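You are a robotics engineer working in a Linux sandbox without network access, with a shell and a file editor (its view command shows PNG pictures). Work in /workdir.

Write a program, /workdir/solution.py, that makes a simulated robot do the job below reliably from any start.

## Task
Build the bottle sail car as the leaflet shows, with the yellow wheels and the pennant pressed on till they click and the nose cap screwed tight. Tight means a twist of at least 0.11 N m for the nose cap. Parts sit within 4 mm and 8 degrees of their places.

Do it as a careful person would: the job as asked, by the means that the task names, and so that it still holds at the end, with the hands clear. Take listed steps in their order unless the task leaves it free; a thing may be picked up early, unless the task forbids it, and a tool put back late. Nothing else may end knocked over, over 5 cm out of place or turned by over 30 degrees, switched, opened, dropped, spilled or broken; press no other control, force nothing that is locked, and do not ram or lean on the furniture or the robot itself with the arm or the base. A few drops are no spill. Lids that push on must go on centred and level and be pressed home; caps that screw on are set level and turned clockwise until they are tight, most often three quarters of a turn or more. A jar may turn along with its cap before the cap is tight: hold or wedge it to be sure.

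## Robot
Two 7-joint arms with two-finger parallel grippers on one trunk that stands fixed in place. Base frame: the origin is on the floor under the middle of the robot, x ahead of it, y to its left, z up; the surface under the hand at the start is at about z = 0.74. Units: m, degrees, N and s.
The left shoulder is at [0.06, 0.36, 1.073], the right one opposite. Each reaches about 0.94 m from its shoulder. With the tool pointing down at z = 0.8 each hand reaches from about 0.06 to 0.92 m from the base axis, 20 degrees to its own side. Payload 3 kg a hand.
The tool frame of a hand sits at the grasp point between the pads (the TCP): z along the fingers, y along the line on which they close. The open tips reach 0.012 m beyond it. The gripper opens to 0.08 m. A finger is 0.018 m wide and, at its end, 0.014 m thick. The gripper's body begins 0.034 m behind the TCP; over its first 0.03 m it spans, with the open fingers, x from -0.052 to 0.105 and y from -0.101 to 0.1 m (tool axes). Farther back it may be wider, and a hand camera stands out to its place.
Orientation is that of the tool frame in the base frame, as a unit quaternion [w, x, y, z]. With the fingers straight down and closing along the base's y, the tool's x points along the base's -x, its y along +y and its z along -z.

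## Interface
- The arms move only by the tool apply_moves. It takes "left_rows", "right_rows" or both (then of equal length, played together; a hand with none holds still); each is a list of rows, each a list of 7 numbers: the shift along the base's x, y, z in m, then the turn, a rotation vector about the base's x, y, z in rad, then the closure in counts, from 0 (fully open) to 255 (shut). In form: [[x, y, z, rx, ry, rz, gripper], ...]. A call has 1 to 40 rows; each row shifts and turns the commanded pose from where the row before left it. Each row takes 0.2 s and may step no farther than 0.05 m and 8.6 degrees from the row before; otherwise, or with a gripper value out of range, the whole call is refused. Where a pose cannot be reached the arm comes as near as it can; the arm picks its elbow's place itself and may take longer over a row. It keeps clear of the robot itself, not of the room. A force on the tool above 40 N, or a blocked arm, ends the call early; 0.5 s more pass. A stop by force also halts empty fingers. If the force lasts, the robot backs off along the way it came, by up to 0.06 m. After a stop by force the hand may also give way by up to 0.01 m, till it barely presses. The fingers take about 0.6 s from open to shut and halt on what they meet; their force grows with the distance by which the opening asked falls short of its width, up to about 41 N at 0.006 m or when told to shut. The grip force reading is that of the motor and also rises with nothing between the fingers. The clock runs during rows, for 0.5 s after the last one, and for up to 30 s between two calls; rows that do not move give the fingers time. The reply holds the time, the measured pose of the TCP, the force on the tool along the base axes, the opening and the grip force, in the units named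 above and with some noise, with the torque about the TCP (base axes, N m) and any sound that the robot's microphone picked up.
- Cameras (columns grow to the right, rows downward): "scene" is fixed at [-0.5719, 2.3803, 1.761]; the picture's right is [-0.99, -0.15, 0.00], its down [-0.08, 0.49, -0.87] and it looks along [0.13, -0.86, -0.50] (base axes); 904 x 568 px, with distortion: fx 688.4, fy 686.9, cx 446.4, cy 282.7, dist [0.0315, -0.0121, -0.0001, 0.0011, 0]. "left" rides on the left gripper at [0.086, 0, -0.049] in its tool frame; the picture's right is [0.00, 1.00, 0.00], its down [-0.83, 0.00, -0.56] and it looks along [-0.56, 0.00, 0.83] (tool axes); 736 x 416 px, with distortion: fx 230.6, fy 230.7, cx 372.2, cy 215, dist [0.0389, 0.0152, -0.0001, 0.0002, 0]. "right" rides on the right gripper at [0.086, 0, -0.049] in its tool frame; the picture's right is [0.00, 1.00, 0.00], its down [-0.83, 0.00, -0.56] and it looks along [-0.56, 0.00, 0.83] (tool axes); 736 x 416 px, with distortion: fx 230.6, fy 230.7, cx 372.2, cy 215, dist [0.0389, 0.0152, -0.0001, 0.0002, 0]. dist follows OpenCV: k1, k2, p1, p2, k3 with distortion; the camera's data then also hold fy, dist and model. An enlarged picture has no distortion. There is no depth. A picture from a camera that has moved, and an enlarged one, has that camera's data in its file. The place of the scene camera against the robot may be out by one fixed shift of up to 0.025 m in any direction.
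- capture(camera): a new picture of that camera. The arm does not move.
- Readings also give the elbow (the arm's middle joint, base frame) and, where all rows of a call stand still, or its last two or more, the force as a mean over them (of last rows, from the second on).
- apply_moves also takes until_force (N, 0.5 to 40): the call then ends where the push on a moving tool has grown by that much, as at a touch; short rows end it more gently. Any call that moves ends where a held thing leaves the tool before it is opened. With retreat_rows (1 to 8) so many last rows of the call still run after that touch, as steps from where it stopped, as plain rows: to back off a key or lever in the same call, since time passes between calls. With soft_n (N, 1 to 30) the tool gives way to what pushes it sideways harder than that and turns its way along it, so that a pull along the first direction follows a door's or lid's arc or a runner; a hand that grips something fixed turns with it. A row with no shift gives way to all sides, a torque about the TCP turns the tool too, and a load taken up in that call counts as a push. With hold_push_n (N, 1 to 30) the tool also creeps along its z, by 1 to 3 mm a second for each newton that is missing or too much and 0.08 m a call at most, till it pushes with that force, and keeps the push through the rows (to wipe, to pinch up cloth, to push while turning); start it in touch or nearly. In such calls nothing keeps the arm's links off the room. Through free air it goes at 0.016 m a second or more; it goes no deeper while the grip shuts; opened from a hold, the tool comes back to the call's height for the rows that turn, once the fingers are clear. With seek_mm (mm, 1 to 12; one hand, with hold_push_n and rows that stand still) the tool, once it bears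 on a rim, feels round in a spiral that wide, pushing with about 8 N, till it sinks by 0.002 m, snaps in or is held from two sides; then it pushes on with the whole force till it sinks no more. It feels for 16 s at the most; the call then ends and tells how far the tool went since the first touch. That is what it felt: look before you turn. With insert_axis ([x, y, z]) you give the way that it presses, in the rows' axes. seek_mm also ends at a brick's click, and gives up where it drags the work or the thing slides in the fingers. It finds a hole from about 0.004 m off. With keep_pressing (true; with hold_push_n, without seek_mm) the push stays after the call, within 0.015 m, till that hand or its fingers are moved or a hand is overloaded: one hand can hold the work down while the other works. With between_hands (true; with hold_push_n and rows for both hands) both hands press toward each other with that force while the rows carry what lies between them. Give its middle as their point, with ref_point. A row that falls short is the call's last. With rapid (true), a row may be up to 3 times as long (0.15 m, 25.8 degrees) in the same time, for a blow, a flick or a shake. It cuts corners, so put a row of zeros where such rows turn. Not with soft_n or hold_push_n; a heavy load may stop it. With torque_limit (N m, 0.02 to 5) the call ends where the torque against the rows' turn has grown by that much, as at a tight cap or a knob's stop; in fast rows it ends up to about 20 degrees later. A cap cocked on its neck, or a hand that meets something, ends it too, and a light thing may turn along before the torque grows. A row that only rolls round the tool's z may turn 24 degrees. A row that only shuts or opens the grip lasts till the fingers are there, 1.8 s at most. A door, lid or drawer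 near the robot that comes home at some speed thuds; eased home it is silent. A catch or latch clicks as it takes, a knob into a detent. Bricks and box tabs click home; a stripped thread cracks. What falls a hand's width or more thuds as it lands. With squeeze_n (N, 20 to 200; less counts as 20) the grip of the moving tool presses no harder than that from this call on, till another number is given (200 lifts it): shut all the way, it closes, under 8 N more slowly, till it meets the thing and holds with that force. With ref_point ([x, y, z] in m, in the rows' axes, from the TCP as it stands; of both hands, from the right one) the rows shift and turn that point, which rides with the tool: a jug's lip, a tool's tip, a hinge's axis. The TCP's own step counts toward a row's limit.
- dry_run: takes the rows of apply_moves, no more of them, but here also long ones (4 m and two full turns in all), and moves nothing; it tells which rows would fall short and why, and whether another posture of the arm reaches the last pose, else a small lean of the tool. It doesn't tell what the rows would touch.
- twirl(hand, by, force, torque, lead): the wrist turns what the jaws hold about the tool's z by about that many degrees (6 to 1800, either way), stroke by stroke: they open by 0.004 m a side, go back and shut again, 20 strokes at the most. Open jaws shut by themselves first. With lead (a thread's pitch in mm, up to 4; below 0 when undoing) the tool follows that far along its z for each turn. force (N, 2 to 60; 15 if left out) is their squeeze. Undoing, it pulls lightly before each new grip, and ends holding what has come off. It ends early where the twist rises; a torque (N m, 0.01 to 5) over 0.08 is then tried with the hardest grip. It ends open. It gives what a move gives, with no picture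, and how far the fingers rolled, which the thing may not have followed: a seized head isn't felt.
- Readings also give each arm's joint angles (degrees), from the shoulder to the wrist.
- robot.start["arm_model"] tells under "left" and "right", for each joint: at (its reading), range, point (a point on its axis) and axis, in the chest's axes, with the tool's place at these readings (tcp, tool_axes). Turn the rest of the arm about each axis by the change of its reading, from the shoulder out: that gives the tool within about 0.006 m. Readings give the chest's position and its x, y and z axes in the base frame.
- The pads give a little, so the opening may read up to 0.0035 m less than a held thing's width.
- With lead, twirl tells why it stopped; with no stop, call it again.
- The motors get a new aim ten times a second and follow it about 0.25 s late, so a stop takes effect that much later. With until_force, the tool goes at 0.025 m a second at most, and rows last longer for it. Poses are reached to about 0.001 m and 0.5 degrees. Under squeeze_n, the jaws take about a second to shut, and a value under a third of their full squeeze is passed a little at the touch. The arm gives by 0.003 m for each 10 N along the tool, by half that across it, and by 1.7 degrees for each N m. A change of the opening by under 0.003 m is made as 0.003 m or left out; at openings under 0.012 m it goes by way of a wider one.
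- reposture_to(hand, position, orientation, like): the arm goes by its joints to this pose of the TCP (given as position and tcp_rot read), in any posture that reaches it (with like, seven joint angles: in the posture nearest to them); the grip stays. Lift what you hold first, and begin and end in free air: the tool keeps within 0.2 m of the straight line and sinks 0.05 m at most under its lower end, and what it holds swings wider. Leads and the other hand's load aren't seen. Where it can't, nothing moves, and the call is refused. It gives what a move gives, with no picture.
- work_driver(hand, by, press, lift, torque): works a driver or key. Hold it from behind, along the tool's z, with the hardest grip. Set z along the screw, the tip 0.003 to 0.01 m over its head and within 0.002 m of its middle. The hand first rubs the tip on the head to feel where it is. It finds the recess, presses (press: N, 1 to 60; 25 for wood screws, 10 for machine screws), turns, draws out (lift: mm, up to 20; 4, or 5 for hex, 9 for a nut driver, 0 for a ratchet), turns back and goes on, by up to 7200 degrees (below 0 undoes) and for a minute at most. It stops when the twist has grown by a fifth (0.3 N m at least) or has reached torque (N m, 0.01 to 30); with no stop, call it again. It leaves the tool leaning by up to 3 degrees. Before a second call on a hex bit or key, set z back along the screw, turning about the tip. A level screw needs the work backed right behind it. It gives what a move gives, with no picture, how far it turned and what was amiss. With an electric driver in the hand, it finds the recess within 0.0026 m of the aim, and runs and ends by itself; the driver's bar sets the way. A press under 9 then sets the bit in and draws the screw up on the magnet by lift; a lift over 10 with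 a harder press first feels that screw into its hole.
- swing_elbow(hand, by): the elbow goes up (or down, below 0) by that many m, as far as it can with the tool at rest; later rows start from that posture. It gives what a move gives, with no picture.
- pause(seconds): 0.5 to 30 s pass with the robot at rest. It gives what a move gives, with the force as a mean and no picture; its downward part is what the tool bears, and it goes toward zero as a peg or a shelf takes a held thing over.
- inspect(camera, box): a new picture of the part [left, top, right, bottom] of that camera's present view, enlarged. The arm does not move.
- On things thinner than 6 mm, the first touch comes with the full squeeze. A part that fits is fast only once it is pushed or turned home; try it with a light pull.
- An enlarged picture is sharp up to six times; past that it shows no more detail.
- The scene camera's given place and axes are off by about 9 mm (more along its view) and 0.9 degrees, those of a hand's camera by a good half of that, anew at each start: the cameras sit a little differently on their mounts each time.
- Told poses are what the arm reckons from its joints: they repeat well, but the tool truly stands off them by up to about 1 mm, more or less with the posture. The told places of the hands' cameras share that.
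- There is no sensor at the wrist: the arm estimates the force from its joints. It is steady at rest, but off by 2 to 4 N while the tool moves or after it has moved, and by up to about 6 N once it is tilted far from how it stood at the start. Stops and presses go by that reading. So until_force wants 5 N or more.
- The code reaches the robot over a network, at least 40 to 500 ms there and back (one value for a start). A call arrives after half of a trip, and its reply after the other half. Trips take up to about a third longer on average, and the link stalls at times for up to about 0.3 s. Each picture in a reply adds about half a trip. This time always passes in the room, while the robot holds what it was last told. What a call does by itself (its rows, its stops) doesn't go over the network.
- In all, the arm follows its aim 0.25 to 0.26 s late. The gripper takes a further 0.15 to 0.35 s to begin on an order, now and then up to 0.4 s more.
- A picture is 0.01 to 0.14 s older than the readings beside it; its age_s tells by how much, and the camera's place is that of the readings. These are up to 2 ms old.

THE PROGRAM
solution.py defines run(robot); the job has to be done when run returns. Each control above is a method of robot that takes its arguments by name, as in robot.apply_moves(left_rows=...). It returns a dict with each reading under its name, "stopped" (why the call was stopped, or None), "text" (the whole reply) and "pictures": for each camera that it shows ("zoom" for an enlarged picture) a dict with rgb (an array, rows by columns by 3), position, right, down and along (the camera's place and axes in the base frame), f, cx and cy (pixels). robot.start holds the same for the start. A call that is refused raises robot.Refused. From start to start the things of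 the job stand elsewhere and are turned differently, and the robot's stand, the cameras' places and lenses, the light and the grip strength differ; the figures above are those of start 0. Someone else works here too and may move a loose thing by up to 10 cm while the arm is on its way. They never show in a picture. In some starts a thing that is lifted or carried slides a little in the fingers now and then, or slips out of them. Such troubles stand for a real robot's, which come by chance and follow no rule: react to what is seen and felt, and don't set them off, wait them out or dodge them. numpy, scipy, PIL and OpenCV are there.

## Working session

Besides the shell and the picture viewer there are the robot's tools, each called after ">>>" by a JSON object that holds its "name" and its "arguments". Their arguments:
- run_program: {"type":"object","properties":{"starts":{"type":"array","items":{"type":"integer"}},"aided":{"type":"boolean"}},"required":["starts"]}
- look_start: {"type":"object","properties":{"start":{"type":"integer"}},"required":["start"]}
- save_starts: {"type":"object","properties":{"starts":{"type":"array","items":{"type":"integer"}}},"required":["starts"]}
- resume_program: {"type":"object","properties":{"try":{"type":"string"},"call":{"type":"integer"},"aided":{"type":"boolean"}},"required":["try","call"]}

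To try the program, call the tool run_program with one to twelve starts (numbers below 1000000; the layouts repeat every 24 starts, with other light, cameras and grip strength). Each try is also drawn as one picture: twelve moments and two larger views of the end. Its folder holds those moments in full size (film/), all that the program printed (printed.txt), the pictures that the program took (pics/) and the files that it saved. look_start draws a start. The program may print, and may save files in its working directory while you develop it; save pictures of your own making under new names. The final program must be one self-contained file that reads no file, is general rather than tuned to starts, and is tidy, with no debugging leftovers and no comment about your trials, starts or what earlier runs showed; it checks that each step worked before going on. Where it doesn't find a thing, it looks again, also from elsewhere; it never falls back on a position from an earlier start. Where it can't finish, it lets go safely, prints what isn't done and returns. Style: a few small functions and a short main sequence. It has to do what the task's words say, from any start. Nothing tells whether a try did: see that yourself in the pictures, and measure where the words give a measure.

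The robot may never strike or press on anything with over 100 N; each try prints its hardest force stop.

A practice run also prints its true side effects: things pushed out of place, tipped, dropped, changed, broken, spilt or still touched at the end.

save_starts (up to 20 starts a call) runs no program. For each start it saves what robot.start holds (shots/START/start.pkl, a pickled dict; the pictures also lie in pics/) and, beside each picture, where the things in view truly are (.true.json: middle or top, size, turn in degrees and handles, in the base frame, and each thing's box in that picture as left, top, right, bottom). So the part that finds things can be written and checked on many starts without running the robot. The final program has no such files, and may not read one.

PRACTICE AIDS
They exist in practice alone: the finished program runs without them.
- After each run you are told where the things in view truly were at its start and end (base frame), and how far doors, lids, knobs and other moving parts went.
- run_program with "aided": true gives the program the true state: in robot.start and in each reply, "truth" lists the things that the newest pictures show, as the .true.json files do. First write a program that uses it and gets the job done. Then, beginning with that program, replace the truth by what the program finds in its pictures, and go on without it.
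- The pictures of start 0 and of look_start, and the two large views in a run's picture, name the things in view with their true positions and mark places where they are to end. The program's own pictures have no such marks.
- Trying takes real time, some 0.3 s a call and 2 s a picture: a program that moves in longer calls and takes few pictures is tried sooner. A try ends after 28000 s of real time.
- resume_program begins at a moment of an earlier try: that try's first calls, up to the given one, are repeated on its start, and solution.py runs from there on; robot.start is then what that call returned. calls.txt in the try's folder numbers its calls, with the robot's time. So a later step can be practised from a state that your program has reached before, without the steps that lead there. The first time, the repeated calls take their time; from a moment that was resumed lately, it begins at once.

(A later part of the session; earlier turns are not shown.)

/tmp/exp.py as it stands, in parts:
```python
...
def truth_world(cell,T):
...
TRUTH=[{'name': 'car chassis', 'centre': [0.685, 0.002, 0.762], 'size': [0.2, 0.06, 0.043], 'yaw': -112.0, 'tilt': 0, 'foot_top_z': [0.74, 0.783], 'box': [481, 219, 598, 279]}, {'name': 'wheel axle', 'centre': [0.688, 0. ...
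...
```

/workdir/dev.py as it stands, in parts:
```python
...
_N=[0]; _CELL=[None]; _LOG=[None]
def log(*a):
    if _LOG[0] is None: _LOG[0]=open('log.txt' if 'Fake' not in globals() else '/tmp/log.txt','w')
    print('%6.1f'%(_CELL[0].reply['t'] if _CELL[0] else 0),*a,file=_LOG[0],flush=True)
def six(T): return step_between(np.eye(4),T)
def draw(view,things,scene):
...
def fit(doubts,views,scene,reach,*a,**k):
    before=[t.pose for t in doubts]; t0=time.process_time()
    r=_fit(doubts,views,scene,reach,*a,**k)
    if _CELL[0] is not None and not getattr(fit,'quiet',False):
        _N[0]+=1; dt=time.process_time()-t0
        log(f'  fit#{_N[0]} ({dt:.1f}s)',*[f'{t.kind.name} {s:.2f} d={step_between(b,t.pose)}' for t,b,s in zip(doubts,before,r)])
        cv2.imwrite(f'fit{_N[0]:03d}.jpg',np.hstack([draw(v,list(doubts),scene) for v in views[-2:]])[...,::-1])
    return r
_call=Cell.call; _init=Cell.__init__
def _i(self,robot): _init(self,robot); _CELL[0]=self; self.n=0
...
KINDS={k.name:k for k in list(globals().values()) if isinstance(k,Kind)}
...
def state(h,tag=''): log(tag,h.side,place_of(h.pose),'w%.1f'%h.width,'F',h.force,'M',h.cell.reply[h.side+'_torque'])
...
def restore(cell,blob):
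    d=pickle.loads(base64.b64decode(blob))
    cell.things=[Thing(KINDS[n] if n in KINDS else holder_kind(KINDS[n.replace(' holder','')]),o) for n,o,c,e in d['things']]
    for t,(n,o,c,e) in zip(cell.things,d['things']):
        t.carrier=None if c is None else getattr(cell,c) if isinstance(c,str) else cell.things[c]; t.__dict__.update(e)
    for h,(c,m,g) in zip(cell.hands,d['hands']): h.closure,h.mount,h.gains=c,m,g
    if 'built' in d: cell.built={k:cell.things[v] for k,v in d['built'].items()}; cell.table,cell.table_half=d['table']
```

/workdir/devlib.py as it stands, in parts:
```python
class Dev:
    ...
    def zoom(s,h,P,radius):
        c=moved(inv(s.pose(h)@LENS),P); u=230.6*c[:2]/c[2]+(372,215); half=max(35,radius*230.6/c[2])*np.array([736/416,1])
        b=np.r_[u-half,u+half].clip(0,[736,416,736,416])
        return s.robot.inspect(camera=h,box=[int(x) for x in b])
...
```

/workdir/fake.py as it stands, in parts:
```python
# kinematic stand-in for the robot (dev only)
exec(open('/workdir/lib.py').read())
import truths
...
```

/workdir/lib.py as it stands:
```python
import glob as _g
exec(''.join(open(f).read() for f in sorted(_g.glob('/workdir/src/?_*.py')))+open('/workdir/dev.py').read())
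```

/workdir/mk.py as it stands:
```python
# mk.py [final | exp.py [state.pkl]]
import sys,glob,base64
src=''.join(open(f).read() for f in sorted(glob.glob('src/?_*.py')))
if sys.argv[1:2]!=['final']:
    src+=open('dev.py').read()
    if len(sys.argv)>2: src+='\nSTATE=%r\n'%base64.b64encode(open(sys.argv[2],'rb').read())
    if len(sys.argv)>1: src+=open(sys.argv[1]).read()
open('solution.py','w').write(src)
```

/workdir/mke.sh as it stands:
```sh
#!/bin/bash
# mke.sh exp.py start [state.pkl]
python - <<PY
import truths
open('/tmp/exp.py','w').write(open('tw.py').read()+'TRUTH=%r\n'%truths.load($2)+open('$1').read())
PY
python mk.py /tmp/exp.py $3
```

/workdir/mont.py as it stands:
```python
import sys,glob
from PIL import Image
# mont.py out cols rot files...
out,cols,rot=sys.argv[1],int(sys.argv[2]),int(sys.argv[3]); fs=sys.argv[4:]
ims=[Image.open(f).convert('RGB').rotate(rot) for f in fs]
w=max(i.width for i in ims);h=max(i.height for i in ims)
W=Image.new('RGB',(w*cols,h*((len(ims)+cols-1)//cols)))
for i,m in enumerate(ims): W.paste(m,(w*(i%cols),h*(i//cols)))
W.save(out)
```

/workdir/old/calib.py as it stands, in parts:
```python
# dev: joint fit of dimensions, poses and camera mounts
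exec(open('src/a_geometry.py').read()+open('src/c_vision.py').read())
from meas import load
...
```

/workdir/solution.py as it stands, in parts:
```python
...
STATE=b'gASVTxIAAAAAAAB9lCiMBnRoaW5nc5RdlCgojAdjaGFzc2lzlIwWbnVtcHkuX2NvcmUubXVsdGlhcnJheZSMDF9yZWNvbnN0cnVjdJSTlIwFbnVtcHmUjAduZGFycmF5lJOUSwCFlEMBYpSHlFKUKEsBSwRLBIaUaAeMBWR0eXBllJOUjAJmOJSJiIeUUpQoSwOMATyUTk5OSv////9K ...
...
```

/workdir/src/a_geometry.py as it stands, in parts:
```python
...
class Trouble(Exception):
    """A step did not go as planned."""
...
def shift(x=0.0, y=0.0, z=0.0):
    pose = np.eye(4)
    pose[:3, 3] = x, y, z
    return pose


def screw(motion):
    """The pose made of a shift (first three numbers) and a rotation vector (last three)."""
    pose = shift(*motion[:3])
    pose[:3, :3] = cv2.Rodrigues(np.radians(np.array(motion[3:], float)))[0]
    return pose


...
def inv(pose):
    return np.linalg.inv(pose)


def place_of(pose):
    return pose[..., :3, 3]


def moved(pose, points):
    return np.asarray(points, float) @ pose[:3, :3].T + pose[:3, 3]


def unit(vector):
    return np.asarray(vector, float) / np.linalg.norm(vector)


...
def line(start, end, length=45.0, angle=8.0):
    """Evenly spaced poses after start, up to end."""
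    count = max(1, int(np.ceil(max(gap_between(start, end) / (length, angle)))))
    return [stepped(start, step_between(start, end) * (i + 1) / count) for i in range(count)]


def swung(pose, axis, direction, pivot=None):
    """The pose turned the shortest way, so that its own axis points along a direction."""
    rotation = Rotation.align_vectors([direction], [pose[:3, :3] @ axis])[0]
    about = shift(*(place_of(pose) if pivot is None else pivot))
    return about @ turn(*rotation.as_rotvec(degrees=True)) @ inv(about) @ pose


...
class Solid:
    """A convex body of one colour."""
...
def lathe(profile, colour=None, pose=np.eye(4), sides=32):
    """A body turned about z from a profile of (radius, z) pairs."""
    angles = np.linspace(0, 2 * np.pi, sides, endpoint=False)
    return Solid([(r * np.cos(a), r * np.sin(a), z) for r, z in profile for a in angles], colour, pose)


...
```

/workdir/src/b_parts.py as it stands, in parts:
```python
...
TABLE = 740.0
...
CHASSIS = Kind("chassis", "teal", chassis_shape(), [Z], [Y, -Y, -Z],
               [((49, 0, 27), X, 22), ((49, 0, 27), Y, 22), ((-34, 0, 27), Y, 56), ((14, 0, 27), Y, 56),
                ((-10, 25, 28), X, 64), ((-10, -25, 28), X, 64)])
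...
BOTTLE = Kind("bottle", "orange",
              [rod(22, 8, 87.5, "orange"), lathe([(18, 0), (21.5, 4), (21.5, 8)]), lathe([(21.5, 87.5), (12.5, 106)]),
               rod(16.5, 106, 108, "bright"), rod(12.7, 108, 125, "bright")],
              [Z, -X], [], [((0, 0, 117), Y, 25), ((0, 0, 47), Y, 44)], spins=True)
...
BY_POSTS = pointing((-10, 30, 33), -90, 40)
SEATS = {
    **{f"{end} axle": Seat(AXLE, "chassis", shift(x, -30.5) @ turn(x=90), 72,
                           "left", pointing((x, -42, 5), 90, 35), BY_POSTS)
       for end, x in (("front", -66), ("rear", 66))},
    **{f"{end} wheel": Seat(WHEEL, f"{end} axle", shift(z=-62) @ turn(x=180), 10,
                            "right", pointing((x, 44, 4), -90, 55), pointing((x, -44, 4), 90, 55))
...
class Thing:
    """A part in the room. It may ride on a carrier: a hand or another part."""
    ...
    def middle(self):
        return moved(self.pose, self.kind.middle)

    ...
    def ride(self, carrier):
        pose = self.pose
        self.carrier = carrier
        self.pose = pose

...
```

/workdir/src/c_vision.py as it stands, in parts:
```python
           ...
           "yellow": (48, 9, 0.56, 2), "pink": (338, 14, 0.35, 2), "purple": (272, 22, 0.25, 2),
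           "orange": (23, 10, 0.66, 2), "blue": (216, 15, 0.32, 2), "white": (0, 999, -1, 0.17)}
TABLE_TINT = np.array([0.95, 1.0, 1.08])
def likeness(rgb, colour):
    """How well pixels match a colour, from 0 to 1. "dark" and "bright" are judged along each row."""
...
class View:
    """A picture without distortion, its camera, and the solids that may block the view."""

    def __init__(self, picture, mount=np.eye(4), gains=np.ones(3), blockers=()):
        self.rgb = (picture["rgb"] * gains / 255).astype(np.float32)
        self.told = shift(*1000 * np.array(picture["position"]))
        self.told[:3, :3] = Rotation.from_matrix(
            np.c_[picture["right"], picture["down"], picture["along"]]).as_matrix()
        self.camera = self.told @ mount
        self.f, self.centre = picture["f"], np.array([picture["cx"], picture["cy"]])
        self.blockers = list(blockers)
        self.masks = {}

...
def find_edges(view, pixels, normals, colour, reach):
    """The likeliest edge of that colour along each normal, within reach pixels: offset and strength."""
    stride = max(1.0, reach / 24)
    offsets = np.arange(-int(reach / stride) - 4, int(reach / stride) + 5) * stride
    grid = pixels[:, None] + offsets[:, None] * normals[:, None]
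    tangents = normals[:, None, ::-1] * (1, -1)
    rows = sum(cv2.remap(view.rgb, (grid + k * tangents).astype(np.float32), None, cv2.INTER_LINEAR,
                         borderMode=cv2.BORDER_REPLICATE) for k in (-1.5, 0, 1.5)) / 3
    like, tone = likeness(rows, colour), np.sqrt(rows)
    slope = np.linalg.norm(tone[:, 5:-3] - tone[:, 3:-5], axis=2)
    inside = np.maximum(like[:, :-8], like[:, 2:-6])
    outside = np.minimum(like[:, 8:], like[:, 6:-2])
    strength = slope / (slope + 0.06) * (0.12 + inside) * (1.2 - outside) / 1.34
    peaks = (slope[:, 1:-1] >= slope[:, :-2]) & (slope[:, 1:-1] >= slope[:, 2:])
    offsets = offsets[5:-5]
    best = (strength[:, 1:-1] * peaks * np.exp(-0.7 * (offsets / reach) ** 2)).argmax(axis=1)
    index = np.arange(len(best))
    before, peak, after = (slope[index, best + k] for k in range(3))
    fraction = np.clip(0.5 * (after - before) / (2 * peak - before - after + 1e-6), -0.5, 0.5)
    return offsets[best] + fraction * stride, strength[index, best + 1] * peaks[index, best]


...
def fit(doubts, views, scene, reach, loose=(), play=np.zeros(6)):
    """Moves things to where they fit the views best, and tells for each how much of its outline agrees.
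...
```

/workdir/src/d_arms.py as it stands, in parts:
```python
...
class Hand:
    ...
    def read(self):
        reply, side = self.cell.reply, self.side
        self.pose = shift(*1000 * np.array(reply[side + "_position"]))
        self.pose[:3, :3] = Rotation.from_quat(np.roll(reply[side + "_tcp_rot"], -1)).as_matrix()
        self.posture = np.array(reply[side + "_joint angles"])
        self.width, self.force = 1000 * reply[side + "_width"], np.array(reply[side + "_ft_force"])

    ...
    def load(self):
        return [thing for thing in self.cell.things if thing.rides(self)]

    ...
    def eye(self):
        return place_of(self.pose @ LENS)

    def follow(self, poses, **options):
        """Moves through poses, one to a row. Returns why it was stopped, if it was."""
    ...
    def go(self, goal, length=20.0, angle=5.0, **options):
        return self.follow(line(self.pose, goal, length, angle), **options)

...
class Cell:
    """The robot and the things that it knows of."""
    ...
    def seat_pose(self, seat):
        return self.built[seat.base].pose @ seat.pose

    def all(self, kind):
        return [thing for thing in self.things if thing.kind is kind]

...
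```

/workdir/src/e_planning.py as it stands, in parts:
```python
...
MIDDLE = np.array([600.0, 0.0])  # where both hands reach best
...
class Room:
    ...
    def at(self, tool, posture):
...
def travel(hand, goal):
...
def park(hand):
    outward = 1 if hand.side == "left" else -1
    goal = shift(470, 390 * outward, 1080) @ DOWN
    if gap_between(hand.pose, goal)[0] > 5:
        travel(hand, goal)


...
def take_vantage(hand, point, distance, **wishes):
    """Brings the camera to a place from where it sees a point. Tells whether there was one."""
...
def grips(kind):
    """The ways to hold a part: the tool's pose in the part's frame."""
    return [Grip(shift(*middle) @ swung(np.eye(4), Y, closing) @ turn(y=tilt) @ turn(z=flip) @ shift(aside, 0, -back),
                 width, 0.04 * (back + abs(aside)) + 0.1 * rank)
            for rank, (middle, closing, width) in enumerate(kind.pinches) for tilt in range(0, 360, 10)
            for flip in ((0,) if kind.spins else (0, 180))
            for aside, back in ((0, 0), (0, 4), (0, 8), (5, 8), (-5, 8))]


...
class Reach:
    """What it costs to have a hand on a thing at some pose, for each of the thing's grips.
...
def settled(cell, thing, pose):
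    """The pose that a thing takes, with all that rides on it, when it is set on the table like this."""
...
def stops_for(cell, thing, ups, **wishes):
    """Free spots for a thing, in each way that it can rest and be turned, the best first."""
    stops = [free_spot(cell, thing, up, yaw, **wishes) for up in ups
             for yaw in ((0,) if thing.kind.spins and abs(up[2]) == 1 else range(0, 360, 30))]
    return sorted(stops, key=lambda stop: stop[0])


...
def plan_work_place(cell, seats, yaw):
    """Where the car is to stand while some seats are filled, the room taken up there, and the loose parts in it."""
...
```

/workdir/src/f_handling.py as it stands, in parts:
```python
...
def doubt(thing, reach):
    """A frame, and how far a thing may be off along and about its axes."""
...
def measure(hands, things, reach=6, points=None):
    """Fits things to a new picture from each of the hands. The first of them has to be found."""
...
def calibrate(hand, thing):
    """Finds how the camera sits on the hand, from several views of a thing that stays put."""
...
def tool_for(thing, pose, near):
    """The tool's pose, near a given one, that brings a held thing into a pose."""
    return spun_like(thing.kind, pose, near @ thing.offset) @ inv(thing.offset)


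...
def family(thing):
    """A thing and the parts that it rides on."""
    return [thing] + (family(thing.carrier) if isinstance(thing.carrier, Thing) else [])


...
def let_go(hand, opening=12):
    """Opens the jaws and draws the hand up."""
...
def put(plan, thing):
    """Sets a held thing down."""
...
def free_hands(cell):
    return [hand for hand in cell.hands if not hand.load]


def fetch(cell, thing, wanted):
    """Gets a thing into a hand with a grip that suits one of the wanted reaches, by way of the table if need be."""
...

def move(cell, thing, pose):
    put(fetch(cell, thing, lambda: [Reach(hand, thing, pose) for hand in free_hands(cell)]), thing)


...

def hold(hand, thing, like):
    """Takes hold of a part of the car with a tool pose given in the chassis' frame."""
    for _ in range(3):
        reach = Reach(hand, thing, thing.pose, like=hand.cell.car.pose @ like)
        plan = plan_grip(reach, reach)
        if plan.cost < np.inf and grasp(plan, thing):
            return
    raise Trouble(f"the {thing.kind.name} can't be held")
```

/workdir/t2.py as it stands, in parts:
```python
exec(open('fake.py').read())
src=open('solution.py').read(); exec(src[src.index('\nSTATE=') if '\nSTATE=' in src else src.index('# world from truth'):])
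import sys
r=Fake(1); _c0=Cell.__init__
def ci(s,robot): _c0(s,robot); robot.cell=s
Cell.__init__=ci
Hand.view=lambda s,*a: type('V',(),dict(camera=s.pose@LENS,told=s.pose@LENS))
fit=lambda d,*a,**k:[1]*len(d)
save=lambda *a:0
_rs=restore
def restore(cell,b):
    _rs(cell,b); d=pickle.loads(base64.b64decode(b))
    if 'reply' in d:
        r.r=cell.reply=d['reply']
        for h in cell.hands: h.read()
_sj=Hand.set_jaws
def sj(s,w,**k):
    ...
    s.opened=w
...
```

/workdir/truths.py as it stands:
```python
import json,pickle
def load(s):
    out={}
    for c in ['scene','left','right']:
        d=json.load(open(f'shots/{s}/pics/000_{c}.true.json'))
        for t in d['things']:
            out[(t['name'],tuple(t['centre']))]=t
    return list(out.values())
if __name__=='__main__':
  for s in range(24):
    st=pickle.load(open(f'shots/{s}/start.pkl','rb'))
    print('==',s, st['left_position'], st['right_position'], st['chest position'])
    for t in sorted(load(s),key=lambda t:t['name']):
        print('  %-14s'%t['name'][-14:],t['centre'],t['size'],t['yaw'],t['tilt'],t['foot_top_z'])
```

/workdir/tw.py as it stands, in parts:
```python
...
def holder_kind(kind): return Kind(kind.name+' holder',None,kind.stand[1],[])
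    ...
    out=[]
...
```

```bash
cd /workdir && python - <<'EOF'
s=open('src/e_planning.py').read()
s=s.replace("((0, 0), (0, 4), (0, 8), (5, 8), (-5, 8))","((0, 0), (0, 3), (0, 6), (0, 9), (5, 8), (-5, 8))")
open('src/e_planning.py','w').write(s)
s=open('src/f_handling.py').read()
a=s.index('def move(cell'); b=s.index('def hold(')
s=s[:a]+'''def move(cell, thing, poses):
    """Sets a thing down in the handiest of some poses."""
    put(fetch(cell, thing, lambda: [Reach(hand, thing, pose) for hand in free_hands(cell) for pose in poses]), thing)


def make_room(cell, names, yaw):
    """Chooses where the car is to stand for some steps and clears that place. Returns the car's pose there."""
    pose, area, in_way = plan_work_place(cell, [SEATS[name] for name in names], yaw)
    for thing in in_way:
        near = (thing.middle[:2] + (MIDDLE[0], np.copysign(450, thing.middle[1] - pose[1, 3]))) / 2
        up = max(thing.kind.stops, key=lambda up: unit(up) @ thing.pose[2, :3])
        move(cell, thing, [spot for _, spot in stops_for(cell, thing, [up], near=near, keep_out=area)[:8]])
    return pose


'''+s[b:]
open('src/f_handling.py','w').write(s)
EOF
cat > src/g_assembly.py <<'EOF'


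# ---------------------------------------------------------------- assembling

def way_out(cell, seat):
    return Z if seat.kind is BOTTLE else cell.seat_pose(seat)[:3, 2]


def loose_part(cell, kind):
    """The loose part of a kind that is nearest to the car."""
    parts = [thing for thing in cell.all(kind) if thing not in cell.built.values()]
    if not parts:
        raise Trouble(f"no {kind.name} is in sight")
    return min(parts, key=lambda part: np.linalg.norm(part.middle - cell.car.middle))


def fetch_for(cell, seat, car_pose):
    """Fetches the part for a seat, with a grip that will do when the car stands in a given pose."""
    part, pose = loose_part(cell, seat.kind), car_pose @ inv(cell.car.pose) @ cell.seat_pose(seat)
    hands = [getattr(cell, seat.side)] if seat.side else cell.hands
    like = car_pose @ seat.tool if seat.side else None
    return part, fetch(cell, part, lambda: [Reach(hand, part, pose, 10, like) for hand in hands])


def tool_at(plan, part, seat, out):
    """The tool's pose that has the part so far out of its seat."""
    cell = plan.hand.cell
    return shift(*out * way_out(cell, seat)) @ tool_for(part, cell.seat_pose(seat), plan.end)


def sight(hand, part, seat, reach):
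    """Measures a part and what it goes onto, with both cameras."""
    cell = hand.cell
    mouth = place_of(cell.seat_pose(seat)) + seat.stroke * way_out(cell, seat)
    points = np.vstack([part.corners, mouth + 35 * np.eye(3), mouth - 35 * np.eye(3)])
    measure([hand, hand.other], [part] + family(cell.built[seat.base]), reach, points)


def line_up(plan, part, seat):
    """Brings a held part to just before its seat."""
    hand, cell = plan.hand, plan.hand.cell
    travel(hand, tool_at(plan, part, seat, seat.stroke + 15))
    if seat.hold is None:
        take_vantage(hand.other, place_of(cell.seat_pose(seat)) + seat.stroke * way_out(cell, seat), 280,
                     avoid=[hand.eye], elevations=(20, 35), targets=[part, cell.built[seat.base]])
    sight(hand, part, seat, 6)
    hand.go(tool_at(plan, part, seat, seat.stroke + 4), 4, 2)
    sight(hand, part, seat, 3)


def slide_in(plan, part, seat, depth):
    """Slides a lined-up part in till it is at most depth from home, feeling round if it meets the rim."""
    hand, across = plan.hand, swung(np.eye(4), Z, way_out(plan.hand.cell, seat))[:3, :2]
    for aside in [(0, 0)] + [1.2 * np.array([np.cos(angle), np.sin(angle)]) for angle in np.radians(range(0, 720, 144))]:
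        before, inside = (shift(*across @ aside) @ tool_at(plan, part, seat, seat.stroke + out) for out in (2.5, -5))
        if not hand.follow([before] + line(before, inside, 1), until_force=6):
            hand.go(tool_at(plan, part, seat, -1.5), 4, until_force=7)
        sight(hand, part, seat, 4)
        if (place_of(part.pose) - place_of(hand.cell.seat_pose(seat))) @ way_out(hand.cell, seat) < depth:
            return
        hand.go(tool_at(plan, part, seat, seat.stroke + 4), 4, 2)
        sight(hand, part, seat, 3)
    raise Trouble(f"the {part.kind.name} does not go in")


def leave(hand, part, name):
    """Lets go of a part in its seat."""
    cell, seat = hand.cell, SEATS[name]
    part.ride(cell.built[seat.base])
    part.offset, cell.built[name] = seat.pose, part
    let_go(hand, 10)


def fit_axles(cell, names):
    """The right hand holds the chassis just above the table while the left one slides the axles in."""
    car, place = cell.car, make_room(cell, [name for name in SEATS if "axle" in name or "wheel" in name], 180)
    raised = shift(z=15) @ place
    carry = fetch(cell, car, lambda: [Reach(cell.right, car, raised, like=raised @ BY_POSTS)])
    travel(cell.right, raised @ inv(car.offset))
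    for name in names:
        axle, plan = fetch_for(cell, SEATS[name], car.pose)
        line_up(plan, axle, SEATS[name])
        slide_in(plan, axle, SEATS[name], 1.5)
        leave(cell.left, axle, name)
    park(cell.left)
    put(carry._replace(pose=settled(cell, car, place)), car)


def levelled(car):
    """The car's pose when it is tipped up level about its red wheels and clear of the table."""
    pose = swung(car.pose, Z, Z, moved(car.pose, (0, -30.5, -21)))
    return shift(z=TABLE + 23 - pose[2, 3]) @ pose
EOF
cat > e9.py <<'EOF'
def run(robot):
    cell=Cell(robot); L,R=cell.hands; truth_world(cell,TRUTH)
    cell.table,cell.table_half=shift(495,10),725
    car=cell.all(CHASSIS)[0]; cell.built={'chassis':car}
    park(L); park(R)
    for h in (L,R): calibrate(h,car); log(h.side,six(h.mount)); park(h)
    save(cell,'calib')
    fit_axles(cell,['front axle','rear axle']); park(R); save(cell,'down')
    seat=SEATS['rear wheel']; axle=cell.built[seat.base]
    wheel,plan=fetch_for(cell,seat,levelled(car))
    park(R); save(cell,'wheel')
    hold(L,axle,seat.hold); car.ride(L)
    L.go(levelled(car)@inv(car.offset),3,2); measure([L],[axle,car]); state(L,'level')
    line_up(plan,wheel,seat); save(cell,'lined')
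EOF
sed -i 's/^_rs=restore/_rs=restore/' t2.py; ./mke.sh e9.py 1; python t2.py; grep -v '^ *[0-9.]*      ' /tmp/log.txt | cut -c1-220
```

```text
60.98916697502136
   5.8 calibrate left chassis
  37.4 left [ 0.  0.  0.  0. -0.  0.]
  42.0 calibrate right chassis
  73.6 right [ 0.  0.  0. -0.  0. -0.]
  78.2 plan_work_place  [   ] 180
  78.2   -> [pose[640.   0. 761.] h165  [bottle cap pennant]] (6.7s)
  78.2 fetch  bottle 
  78.2 grasp plan(left c=0.00 w=25 at [547. 100. 857.] z[ 0. -0. -1.] x[-0.9  0.5 -0. ] -> [635. 555. 857.] z[ 0. -0. -1.] x[-1.   0.3 -0. ]) bottle
  88.6 put plan(left c=0.00 w=25 at [547. 100. 857.] z[ 0. -0. -1.] x[-0.9  0.5 -0. ] -> [635. 555. 857.] z[ 0. -0. -1.] x[-1.   0.3 -0. ]) bottle
  96.6 let_go left
  99.2 fetch  cap 
  99.2 grasp plan(left c=0.34 w=32 at [555.  21. 757.] z[-0. -0. -1.] x[ 0.9  0.5 -0. ] -> [545. 270. 757.] z[-0. -0. -1.] x[ 1.   0.3 -0. ]) cap
 111.4 put plan(left c=0.34 w=32 at [555.  21. 757.] z[-0. -0. -1.] x[ 0.9  0.5 -0. ] -> [545. 270. 757.] z[-0. -0. -1.] x[ 1.   0.3 -0. ]) cap
 117.4 let_go left
 120.0 fetch  pennant 
 125.6 grasp plan(right c=0.36 w=16 at [ 528. -110.  757.] z[ 0. -0. -1.] x[ 0.2 -1.   0. ] -> [ 620. -262.  766.] z[-0.  0. -1.] x[-0.9  0.3  0. ]) pennant
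 137.0 put plan(right c=0.36 w=16 at [ 528. -110.  757.] z[ 0. -0. -1.] x[ 0.2 -1.   0. ] -> [ 620. -262.  766.] z[-0.  0. -1.] x[-0.9  0.3  0. ]) pennant
 144.6 let_go right
 147.2 fetch  chassis 
 147.2 plan_regrip  chassis  []
 147.2   -> plan(right c=1.54 w=22 at [667. -44. 773.] z[-0. -0. -1.] x[-0.4 -0.9  0. ] -> [622. -25. 773.] z[-0. -0. -1.] x[-0.9 -0.5  0. ]) (4.9s)
 147.2 grasp plan(right c=1.54 w=22 at [667. -44. 773.] z[-0. -0. -1.] x[-0.4 -0.9  0. ] -> [622. -25. 773.] z[-0. -0. -1.] x[-0.9 -0.5  0. ]) chassis
 158.2 put plan(right c=1.54 w=22 at [667. -44. 773.] z[-0. -0. -1.] x[-0.4 -0.9  0. ] -> [622. -25. 773.] z[-0. -0. -1.] x[-0.9 -0.5  0. ]) chassis
 163.8 let_go right
 166.4 grasp plan(right c=1.18 w=64 at [687. -18. 776.] z[-0.3  0.6 -0.8] x[-0.4  0.7  0.6] -> [643. -29. 806.] z[ 0.2  0.6 -0.8] x[0.2 0.7 0.6]) chassis
 180.4 fetch  axle 
 180.4 grasp plan(left c=0.84 w=42 at [641. 287. 770.] z[ 0.5 -0.1 -0.9] x[ 0.9 -0.1  0.5] -> [713.  18. 776.] z[-0.1 -0.5 -0.9] x[-0.2 -0.8  0.5]) axle
 214.2 let_go left 10
 216.8 fetch  axle 
 216.8 grasp plan(left c=0.99 w=42 at [652. 361. 770.] z[ 0.5 -0.1 -0.9] x[ 0.9 -0.1  0.5] -> [586.  52. 776.] z[-0.1 -0.5 -0.9] x[-0.2 -0.8  0.5]) axle
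 254.8 let_go left 10
 261.8 put plan(right c=1.18 w=64 at [687. -18. 776.] z[-0.3  0.6 -0.8] x[-0.4  0.7  0.6] -> [643. -29. 806.] z[ 0.2  0.6 -0.8] x[0.2 0.7 0.6]) chassis
 266.8 let_go right
 274.8 fetch  yellow wheel 
 274.8 plan_regrip  yellow wheel  []
 274.8   -> plan(left c=2.28 w=42 at [799. 266. 770.] z[ 0. -0. -1.] x[-1.   0.1 -0. ] -> [ 590. -105.  761.] z[-0. -0. -1.] x[-0.5  0.9 -0. ]) (7.4s)
 274.8 grasp plan(left c=2.28 w=42 at [799. 266. 770.] z[ 0. -0. -1.] x[-1.   0.1 -0. ] -> [ 590. -105.  761.] z[-0. -0. -1.] x[-0.5  0.9 -0. ]) yellow wheel
 285.8 put plan(left c=2.28 w=42 at [799. 266. 770.] z[ 0. -0. -1.] x[-1.   0.1 -0. ] -> [ 590. -105.  761.] z[-0. -0. -1.] x[-0.5  0.9 -0. ]) yellow wheel
 293.8 let_go left
 301.6 grasp plan(right c=1.66 w=42 at [ 591. -108.  769.] z[-0.4  0.7 -0.6] x[-0.3  0.6  0.8] -> [567. -18. 772.] z[ 0.2  0.7 -0.6] x[0.2 0.6 0.8]) yellow wheel
 316.6 hold left axle pose[ 66. -44.   4.] h90
 316.6 grasp plan(left c=0.96 w=42 at [585.  51. 761.] z[-0.2 -0.6 -0.8] x[-0.2 -0.8  0.6] -> [585.  51. 761.] z[-0.2 -0.6 -0.8] x[-0.2 -0.8  0.6]) axle
 328.0 level left [586.8  56.3 763. ] w41.0 F [0. 0. 0.] M [0.0, 0.0, 0.0]
```

>>> {"name": "run_program", "arguments": {"starts": [1]}}

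```text
start 1: the program crashed; ended at 120 s after 32 calls; force stops 0; side effects: none; picture: runs/012_start1/film.png
truly, at the start (base frame, m): car chassis middle [0.685, 0.002, 0.762], turned -112.0 degrees; wheel axle middle [0.688, 0.356, 0.77], turned -98.0 degrees; wheel axle middle [0.677, 0.282, 0.77], turned -98.0 degrees; body bottle middle [0.547, 0.1, 0.802], turned -83.0 degrees; sail mast middle [0.752, -0.371, 0.837], turned -87.0 degrees; striped sail middle [0.733, -0.253, 0.794], turned -87.0 degrees; tail fin middle [0.623, -0.356, 0.774], turned -87.0 degrees; cap wheel middle [0.81, 0.34, 0.77], turned -98.0 degrees; cap wheel middle [0.799, 0.266, 0.77], turned -98.0 degrees; nose cap middle [0.555, 0.021, 0.746], turned 124.0 degrees; mast pennant middle [0.543, -0.118, 0.745], turned 3.0 degrees; sail car first parts board middle [0.73, 0.274, 0.756], turned -98.0 degrees; sail car second parts board middle [0.675, -0.295, 0.757], turned -87.0 degrees; leaflet middle [1.009, 0.022, 0.873], turned -84.0 degrees
truly, at the end (base frame, m): car chassis middle [0.685, 0.002, 0.762], turned -112.0 degrees; wheel axle middle [0.688, 0.356, 0.77], turned -98.0 degrees; wheel axle middle [0.677, 0.282, 0.77], turned -98.0 degrees; body bottle middle [0.547, 0.1, 0.802], turned -83.0 degrees; sail mast middle [0.752, -0.371, 0.837], turned -87.0 degrees; striped sail middle [0.733, -0.253, 0.794], turned -87.0 degrees; tail fin middle [0.623, -0.356, 0.774], turned -87.0 degrees; cap wheel middle [0.81, 0.34, 0.77], turned -98.0 degrees; cap wheel middle [0.799, 0.266, 0.77], turned -98.0 degrees; nose cap middle [0.555, 0.021, 0.746], turned 124.0 degrees; mast pennant middle [0.543, -0.118, 0.745], turned 3.0 degrees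; sail car first parts board middle [0.73, 0.274, 0.756], turned -98.0 degrees; sail car second parts board middle [0.675, -0.295, 0.757], turned -87.0 degrees
Traceback (most recent call last):
  File "solution.py", line 1319, in run
    fit_axles(cell,['front axle','rear axle']); park(R); save(cell,'down')
    ~~~~~~~~~^^^^^^^^^^^^^^^^^^^^^^^^^^^^^^^^^
  File "solution.py", line 1202, in fit_axles
    car, place = cell.car, make_room(cell, [name for name in SEATS if "axle" in name or "wheel" in name], 180)
                           ~~~~~~~~~^^^^^^^^^^^^^^^^^^^^^^^^^^^^^^^^^^^^^^^^^^^^^^^^^^^^^^^^^^^^^^^^^^^^^^^^^^
  File "solution.py", line 1115, in make_room
    move(cell, thing, [spot for _, spot in stops_for(cell, thing, [up], near=near, keep_out=area)[:8]])
    ~~~~^^^^^^^^^^^^^^^^^^^^^^^^^^^^^^^^^^^^^^^^^^^^^^^^^^^^^^^^^^^^^^^^^^^^^^^^^^^^^^^^^^^^^^^^^^^^^^^
  File "solution.py", line 1106, in move
    put(fetch(cell, thing, lambda: [Reach(hand, thing, pose) for hand in free_hands(cell) for pose in poses]), thing)
        ~~~~~^^^^^^^^^^^^^^^^^^^^^^^^^^^^^^^^^^^^^^^^^^^^^^^^^^^^^^^^^^^^^^^^^^^^^^^^^^^^^^^^^^^^^^^^^^^^^^^^
  File "solution.py", line 1270, in g
    try: r=f(*a,**k)
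           ~^^^^^^^^
  File "solution.py", line 1096, in fetch
    if grasp(plan, thing):
       ~~~~~^^^^^^^^^^^^^
  File "solution.py", line 1270, in g
    try: r=f(*a,**k)
           ~^^^^^^^^
  File "solution.py", line 1041, in grasp
    measure([hand], family(thing))
    ~~~~~~~^^^^^^^^^^^^^^^^^^^^^^^
  File "solution.py", line 995, in measure
    raise Trouble(f"the {things[0].kind.name} is not where it was")
<run_path>.Trouble: the bottle is not where it was
```

```bash
cd /workdir; cat runs/012_start1/log.txt | cut -c1-200; python mont.py /tmp/m.png 2 0 runs/012_start1/fit005.jpg
```

```text
   6.3 calibrate left chassis
  44.7   fit#1 (0.7s) chassis 0.92 d=[-0.2 -1.3  0.4 -0.  -0.   0.2]
  44.7   fit#2 (0.5s) chassis 0.92 d=[-0.  -0.  -0.1  0.   0.  -0. ]
  44.7 left [ 3.3  2.  -2.6  0.1 -0.3 -0.5]
  51.5 calibrate right chassis
  90.2   fit#3 (0.9s) chassis 0.94 d=[ 1.3  0.8 -0.9 -0.  -0.1  0.1]
  90.2   fit#4 (0.7s) chassis 0.94 d=[-0. -0.  0.  0.  0.  0.]
  90.2 right [ 3.1 -2.5 -2.9 -0.  -0.1 -0.3]
  97.4 SAVED calib t=97.40
  97.4 plan_work_place  [   ] 180
  97.4   -> [pose[640.   0. 761.] h165  [bottle cap pennant]] (5.7s)
  97.4 fetch  bottle 
  97.4 grasp plan(left c=0.00 w=25 at [547. 100. 857.] z[ 0. -0. -1.] x[-0.9  0.5 -0. ] -> [635. 555. 857.] z[ 0. -0. -1.] x[-1.   0.3 -0. ]) bottle
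 111.5   fit#5 (0.1s) bottle 0.40 d=[ 3.9 -2.4 -1.  -0.4 -1.5  0.7]
 111.5 grasp plan(left c=0.00 w=25 at [548.  98. 856.] z[ 0. -0. -1.] x[-1.   0.2 -0. ] -> [635. 555. 857.] z[ 0. -0. -1.] x[-1.   0.3 -0. ]) bottle
 118.8   fit#6 (0.1s) bottle 0.40 d=[-0.1  1.3  0.4  0.5 -0.  -2.9]
 118.8 grasp TROUBLE the bottle is not where it was
 118.8 fetch TROUBLE the bottle is not where it was
```

View /workdir/runs/012_start1/fit005.jpg

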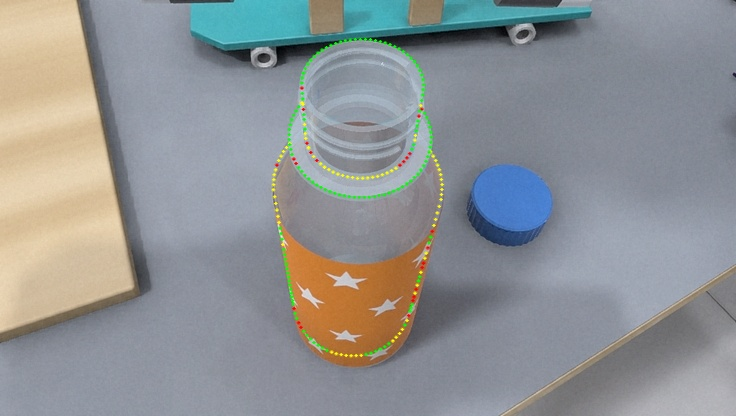

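```bash
cd /workdir && python - <<'EOF'
s=open('dev.py').read()
s=s.replace('''    before=[t.pose for t in doubts]; t0=time.process_time()
''','''    before=[t.pose for t in doubts]; t0=time.process_time()
    if _CELL[0] is not None and not getattr(fit,'quiet',False) and 'Fake' not in globals():
        T=list({*scene,*doubts}); ix=lambda c: T.index(c) if c in T else None
        loose=a[0] if a else ()
        pickle.dump(dict(things=[(t.kind.name,t.pose,ix(t.carrier)) for t in T],doubts=[(ix(t),d) for t,d in doubts.items()],reach=reach,play=a[1] if len(a)>1 else None,
            views=[dict(told=v.told,camera=v.camera,f=v.f,centre=v.centre,loose=v in loose,gains=getattr(v,'gains',np.ones(3)),blockers=[(s.corners,p) for s,p in v.blockers]) for v in views]),open(f'fit{_N[0]+1:03d}.pkl','wb'))
''')
s=s.replace('''_call=Cell.call''','''_vi=View.__init__
def _v(self,picture,mount=np.eye(4),gains=np.ones(3),blockers=()): _vi(self,picture,mount,gains,blockers); self.gains=gains
View.__init__=_v
_call=Cell.call''')
open('dev.py','w').write(s)
EOF
cat > replay.py <<'EOF'
# replay.py: from replay import *; things,doubts,views,args=load_fit(run,n)
exec(open('/workdir/lib.py').read()); exec(open('/workdir/tw.py').read())
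import json,glob,meas
@functools.lru_cache(None)
def index(run): return [(f,json.load(open(f))) for f in sorted(glob.glob(f'/workdir/runs/{run}/pics/*zoom.json'))]
def picture(run,v):
    c=[f for f,d in index(run) if abs(d['f']-v['f'])<.2 and abs(d['cx']-v['centre'][0])<.2 and np.abs(1000*np.array(d['position'])-place_of(v['told'])).max()<.11]
    return meas.load(c[-1].replace('.json','.png'))
def kind_of(n): return KINDS[n] if n in KINDS else holder_kind(KINDS[n.replace(' holder','')])
def load_fit(run,n):
    d=pickle.load(open(f'/workdir/runs/{run}/fit{n:03d}.pkl','rb'))
    T=[Thing(kind_of(k),p) for k,p,c in d['things']]
    for t,(k,p,c) in zip(T,d['things']):
        if c is not None: t.ride(T[c])
    V=[]
    for v in d['views']:
        w=View(picture(run,v),inv(v['told'])@v['camera'],v['gains'],[(Solid(c),p) for c,p in v['blockers']]); V.append(w)
    loose=[w for w,v in zip(V,d['views']) if v['loose']]
    return T,{T[i]:x for i,x in d['doubts']},V,(d['reach'],loose,d['play'] if d['play'] is not None else np.zeros(6))
def out(ims,cols=2,f='/tmp/m.png'):
    ims=list(ims)+[ims[0]*0]*(-len(ims)%cols)
    cv2.imwrite(f,np.vstack([np.hstack(ims[i:i+cols]) for i in range(0,len(ims),cols)])[...,::-1])
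EOF
cat > /tmp/a.py <<'EOF'
import sys; sys.path.insert(0,'/workdir')
from replay import *
ims=[]
for f in sorted(glob.glob('runs/012_start1/pics/*zoom.png'))[-2:]:
    v=View(meas.load(f),screw([3.3,2.,-2.6,.1,-.3,-.5])); b=Thing(BOTTLE,shift(547,100,740)); ims.append(draw(v,[b],[]))
    ims.append((likeness(v.rgb,'orange')[::-1,::-1,None]*255).astype(np.uint8).repeat(3,2))
out(ims)
EOF
python /tmp/a.py
```

```text
(no output)
```

View /tmp/m.png

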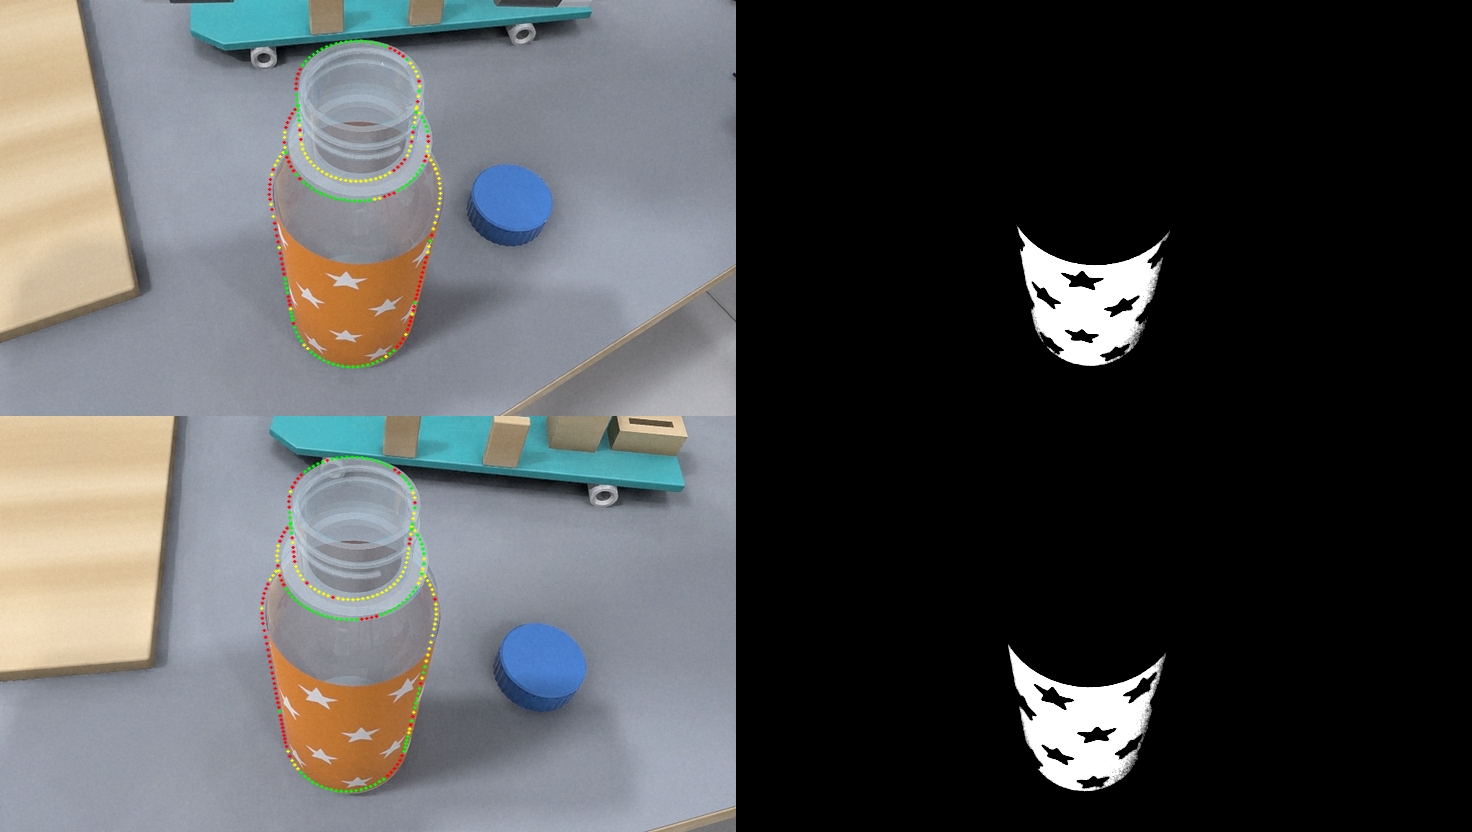

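```bash
cd /workdir && python - <<'EOF'
s=open('src/b_parts.py').read()
s=s.replace("lathe([(21.5, 87.5), (12.5, 106)]),","\n               lathe([(22.1, 87.5), (21, 93), (12.5, 106)], \"white\"),").replace("(21.5, 8)]), \n","(21.5, 8)]),\n")
open('src/b_parts.py','w').write(s)
s=open('src/c_vision.py').read()
s=s.replace('"orange": (23, 10, 0.66, 2)','"orange": (22, 9, 0.6, 2)')
s=s.replace('''    peaks = (slope''','''    if colour == "orange":  # the stars on the label have edges too
        strength *= 1 - 0.8 * np.maximum.accumulate(like[:, :7:-1], axis=1)[:, ::-1]
    peaks = (slope''')
open('src/c_vision.py','w').write(s)
EOF
cat > /tmp/a.py <<'EOF'
import sys; sys.path.insert(0,'/workdir')
from replay import *
ims=[]
for f in sorted(glob.glob('runs/012_start1/pics/*zoom.png'))[-2:]:
    v=View(meas.load(f),screw([3.3,2.,-2.6,.1,-.3,-.5]))
    for d in ((0,0),(3,3),(-3,3),(3,-3),(-4,0)):
        b=Thing(BOTTLE,shift(547+d[0],100+d[1],740)); print(fit({b:doubt(b,6)},[v],[],6),six(b.pose))
    ims.append(draw(v,[b],[]))
out(ims)
EOF
python /tmp/a.py
```

```text
[np.float64(0.7333333333333333)] [546.3  99.2 740.9  -0.2  -0.2   0.9]
[np.float64(0.7222222222222222)] [546.3  99.2 740.9  -0.2  -0.2   0.8]
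[np.float64(0.7333333333333333)] [546.3  99.2 740.9  -0.2  -0.2   1. ]
[np.float64(0.7333333333333333)] [546.3  99.2 740.9  -0.2  -0.2   0.9]
[np.float64(0.7142857142857143)] [546.3  99.2 740.9  -0.2  -0.2   0.2]
[np.float64(0.7717391304347826)] [546.1  99.  741.   -0.2  -0.2  -3.3]
[np.float64(0.75)] [546.1  99.  741.   -0.2  -0.2  -3.4]
[np.float64(0.7419354838709677)] [546.1  99.  741.   -0.2  -0.2  -2.9]
[np.float64(0.7608695652173914)] [546.1  99.  741.   -0.2  -0.2  -3.2]
[np.float64(0.7204301075268817)] [546.1  99.  741.   -0.2  -0.2  -2.3]
```

View /tmp/m.png

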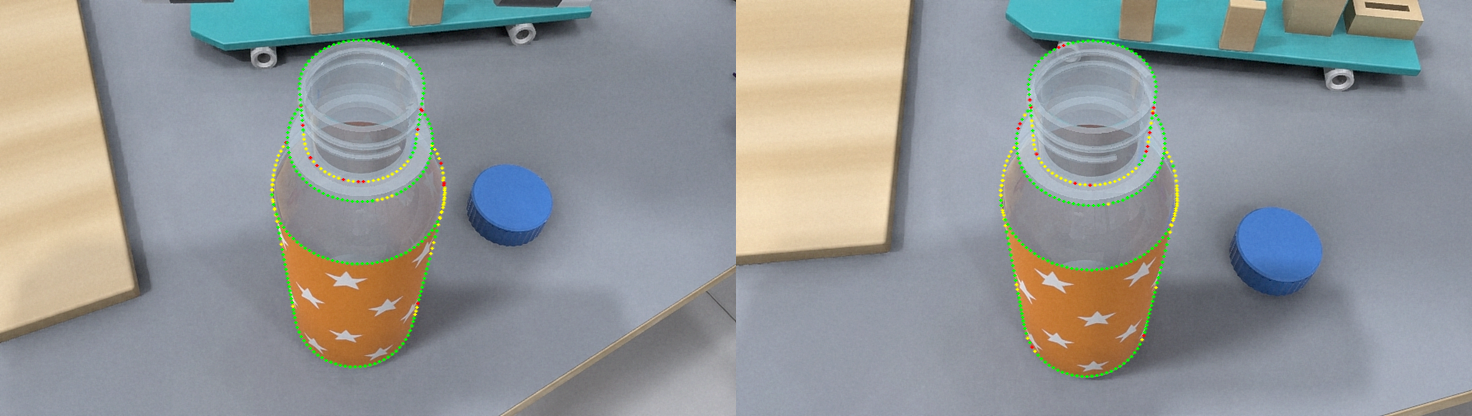

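```bash
cd /workdir && cat > at.sh <<'EOF'
#!/bin/bash
# at.sh run name -> call number of a saved state
t=$(grep "SAVED $2 " runs/$1/log.txt | tail -1 | sed 's/.*t=//')
python - <<PY
rows=[l.split() for l in open('runs/$1/calls.txt')]
print([(r[0],r[1],r[3]) for r in rows if abs(float(r[1])-$t)<1.0])
PY
EOF
chmod +x at.sh; ./at.sh 012_start1 calib
cat > e9.py <<'EOF'
def run(robot):
    cell=Cell(robot); L,R=cell.hands; restore(cell,STATE); car=cell.car
    fit_axles(cell,['front axle','rear axle']); park(R); save(cell,'down')
    seat=SEATS['rear wheel']; axle=cell.built[seat.base]
    wheel,plan=fetch_for(cell,seat,levelled(car))
    park(R); save(cell,'wheel')
    hold(L,axle,seat.hold); car.ride(L)
    L.go(levelled(car)@inv(car.offset),3,2); measure([L],[axle,car]); state(L,'level')
    line_up(plan,wheel,seat); save(cell,'lined')
EOF
./mke.sh e9.py 1 runs/012_start1/state_calib.pkl
```

```text
[('26', '97.4', 'apply_moves')]
```

>>> {"name": "resume_program", "arguments": {"try": "012_start1", "call": 26}}

```text
start 1: the program crashed; ended at 116 s after 6 calls; force stops 0; side effects: car bottle is still touched; picture: runs/013_start1/film.png
truly, at the start (base frame, m): car chassis middle [0.685, 0.002, 0.762], turned -112.0 degrees; wheel axle middle [0.688, 0.356, 0.77], turned -98.0 degrees; wheel axle middle [0.677, 0.282, 0.77], turned -98.0 degrees; body bottle middle [0.547, 0.1, 0.802], turned -83.0 degrees; sail mast middle [0.752, -0.371, 0.837], turned -87.0 degrees; striped sail middle [0.733, -0.253, 0.794], turned -87.0 degrees; tail fin middle [0.623, -0.356, 0.774], turned -87.0 degrees; cap wheel middle [0.81, 0.34, 0.77], turned -98.0 degrees; cap wheel middle [0.799, 0.266, 0.77], turned -98.0 degrees; nose cap middle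 [0.555, 0.021, 0.746], turned 124.0 degrees; mast pennant middle [0.543, -0.118, 0.745], turned 3.0 degrees; sail car first parts board middle [0.73, 0.274, 0.756], turned -98.0 degrees; sail car second parts board middle [0.675, -0.295, 0.757], turned -87.0 degrees; leaflet middle [1.009, 0.022, 0.873], turned -84.0 degrees
truly, at the end (base frame, m): car chassis middle [0.685, 0.002, 0.762], turned -112.0 degrees; wheel axle middle [0.688, 0.356, 0.77], turned -98.0 degrees; wheel axle middle [0.677, 0.282, 0.77], turned -98.0 degrees; body bottle middle [0.547, 0.1, 0.803], turned -83.0 degrees; sail mast middle [0.752, -0.371, 0.837], turned -87.0 degrees; striped sail middle [0.733, -0.253, 0.794], turned -87.0 degrees; tail fin middle [0.623, -0.356, 0.774], turned -87.0 degrees; cap wheel middle [0.81, 0.34, 0.77], turned -98.0 degrees; cap wheel middle [0.799, 0.266, 0.77], turned -98.0 degrees; nose cap middle [0.555, 0.021, 0.746], turned 124.0 degrees; mast pennant middle [0.543, -0.118, 0.745], turned 3.0 degrees; sail car first parts board middle [0.73, 0.274, 0.756], turned -98.0 degrees; sail car second parts board middle [0.675, -0.295, 0.757], turned -87.0 degrees
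Traceback (most recent call last):
  File "solution.py", line 1327, in run
    fit_axles(cell,['front axle','rear axle']); park(R); save(cell,'down')
    ~~~~~~~~~^^^^^^^^^^^^^^^^^^^^^^^^^^^^^^^^^
  File "solution.py", line 1205, in fit_axles
    car, place = cell.car, make_room(cell, [name for name in SEATS if "axle" in name or "wheel" in name], 180)
                           ~~~~~~~~~^^^^^^^^^^^^^^^^^^^^^^^^^^^^^^^^^^^^^^^^^^^^^^^^^^^^^^^^^^^^^^^^^^^^^^^^^^
  File "solution.py", line 1118, in make_room
    move(cell, thing, [spot for _, spot in stops_for(cell, thing, [up], near=near, keep_out=area)[:8]])
    ~~~~^^^^^^^^^^^^^^^^^^^^^^^^^^^^^^^^^^^^^^^^^^^^^^^^^^^^^^^^^^^^^^^^^^^^^^^^^^^^^^^^^^^^^^^^^^^^^^^
  File "solution.py", line 1109, in move
    put(fetch(cell, thing, lambda: [Reach(hand, thing, pose) for hand in free_hands(cell) for pose in poses]), thing)
        ~~~~~^^^^^^^^^^^^^^^^^^^^^^^^^^^^^^^^^^^^^^^^^^^^^^^^^^^^^^^^^^^^^^^^^^^^^^^^^^^^^^^^^^^^^^^^^^^^^^^^
  File "solution.py", line 1281, in g
    try: r=f(*a,**k)
           ~^^^^^^^^
  File "solution.py", line 1099, in fetch
    if grasp(plan, thing):
       ~~~~~^^^^^^^^^^^^^
  File "solution.py", line 1281, in g
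    try: r=f(*a,**k)
           ~^^^^^^^^
  File "solution.py", line 1053, in grasp
    raise Trouble(f"the jaws missed the {thing.kind.name}")
<run_path>.Trouble: the jaws missed the bottle
```

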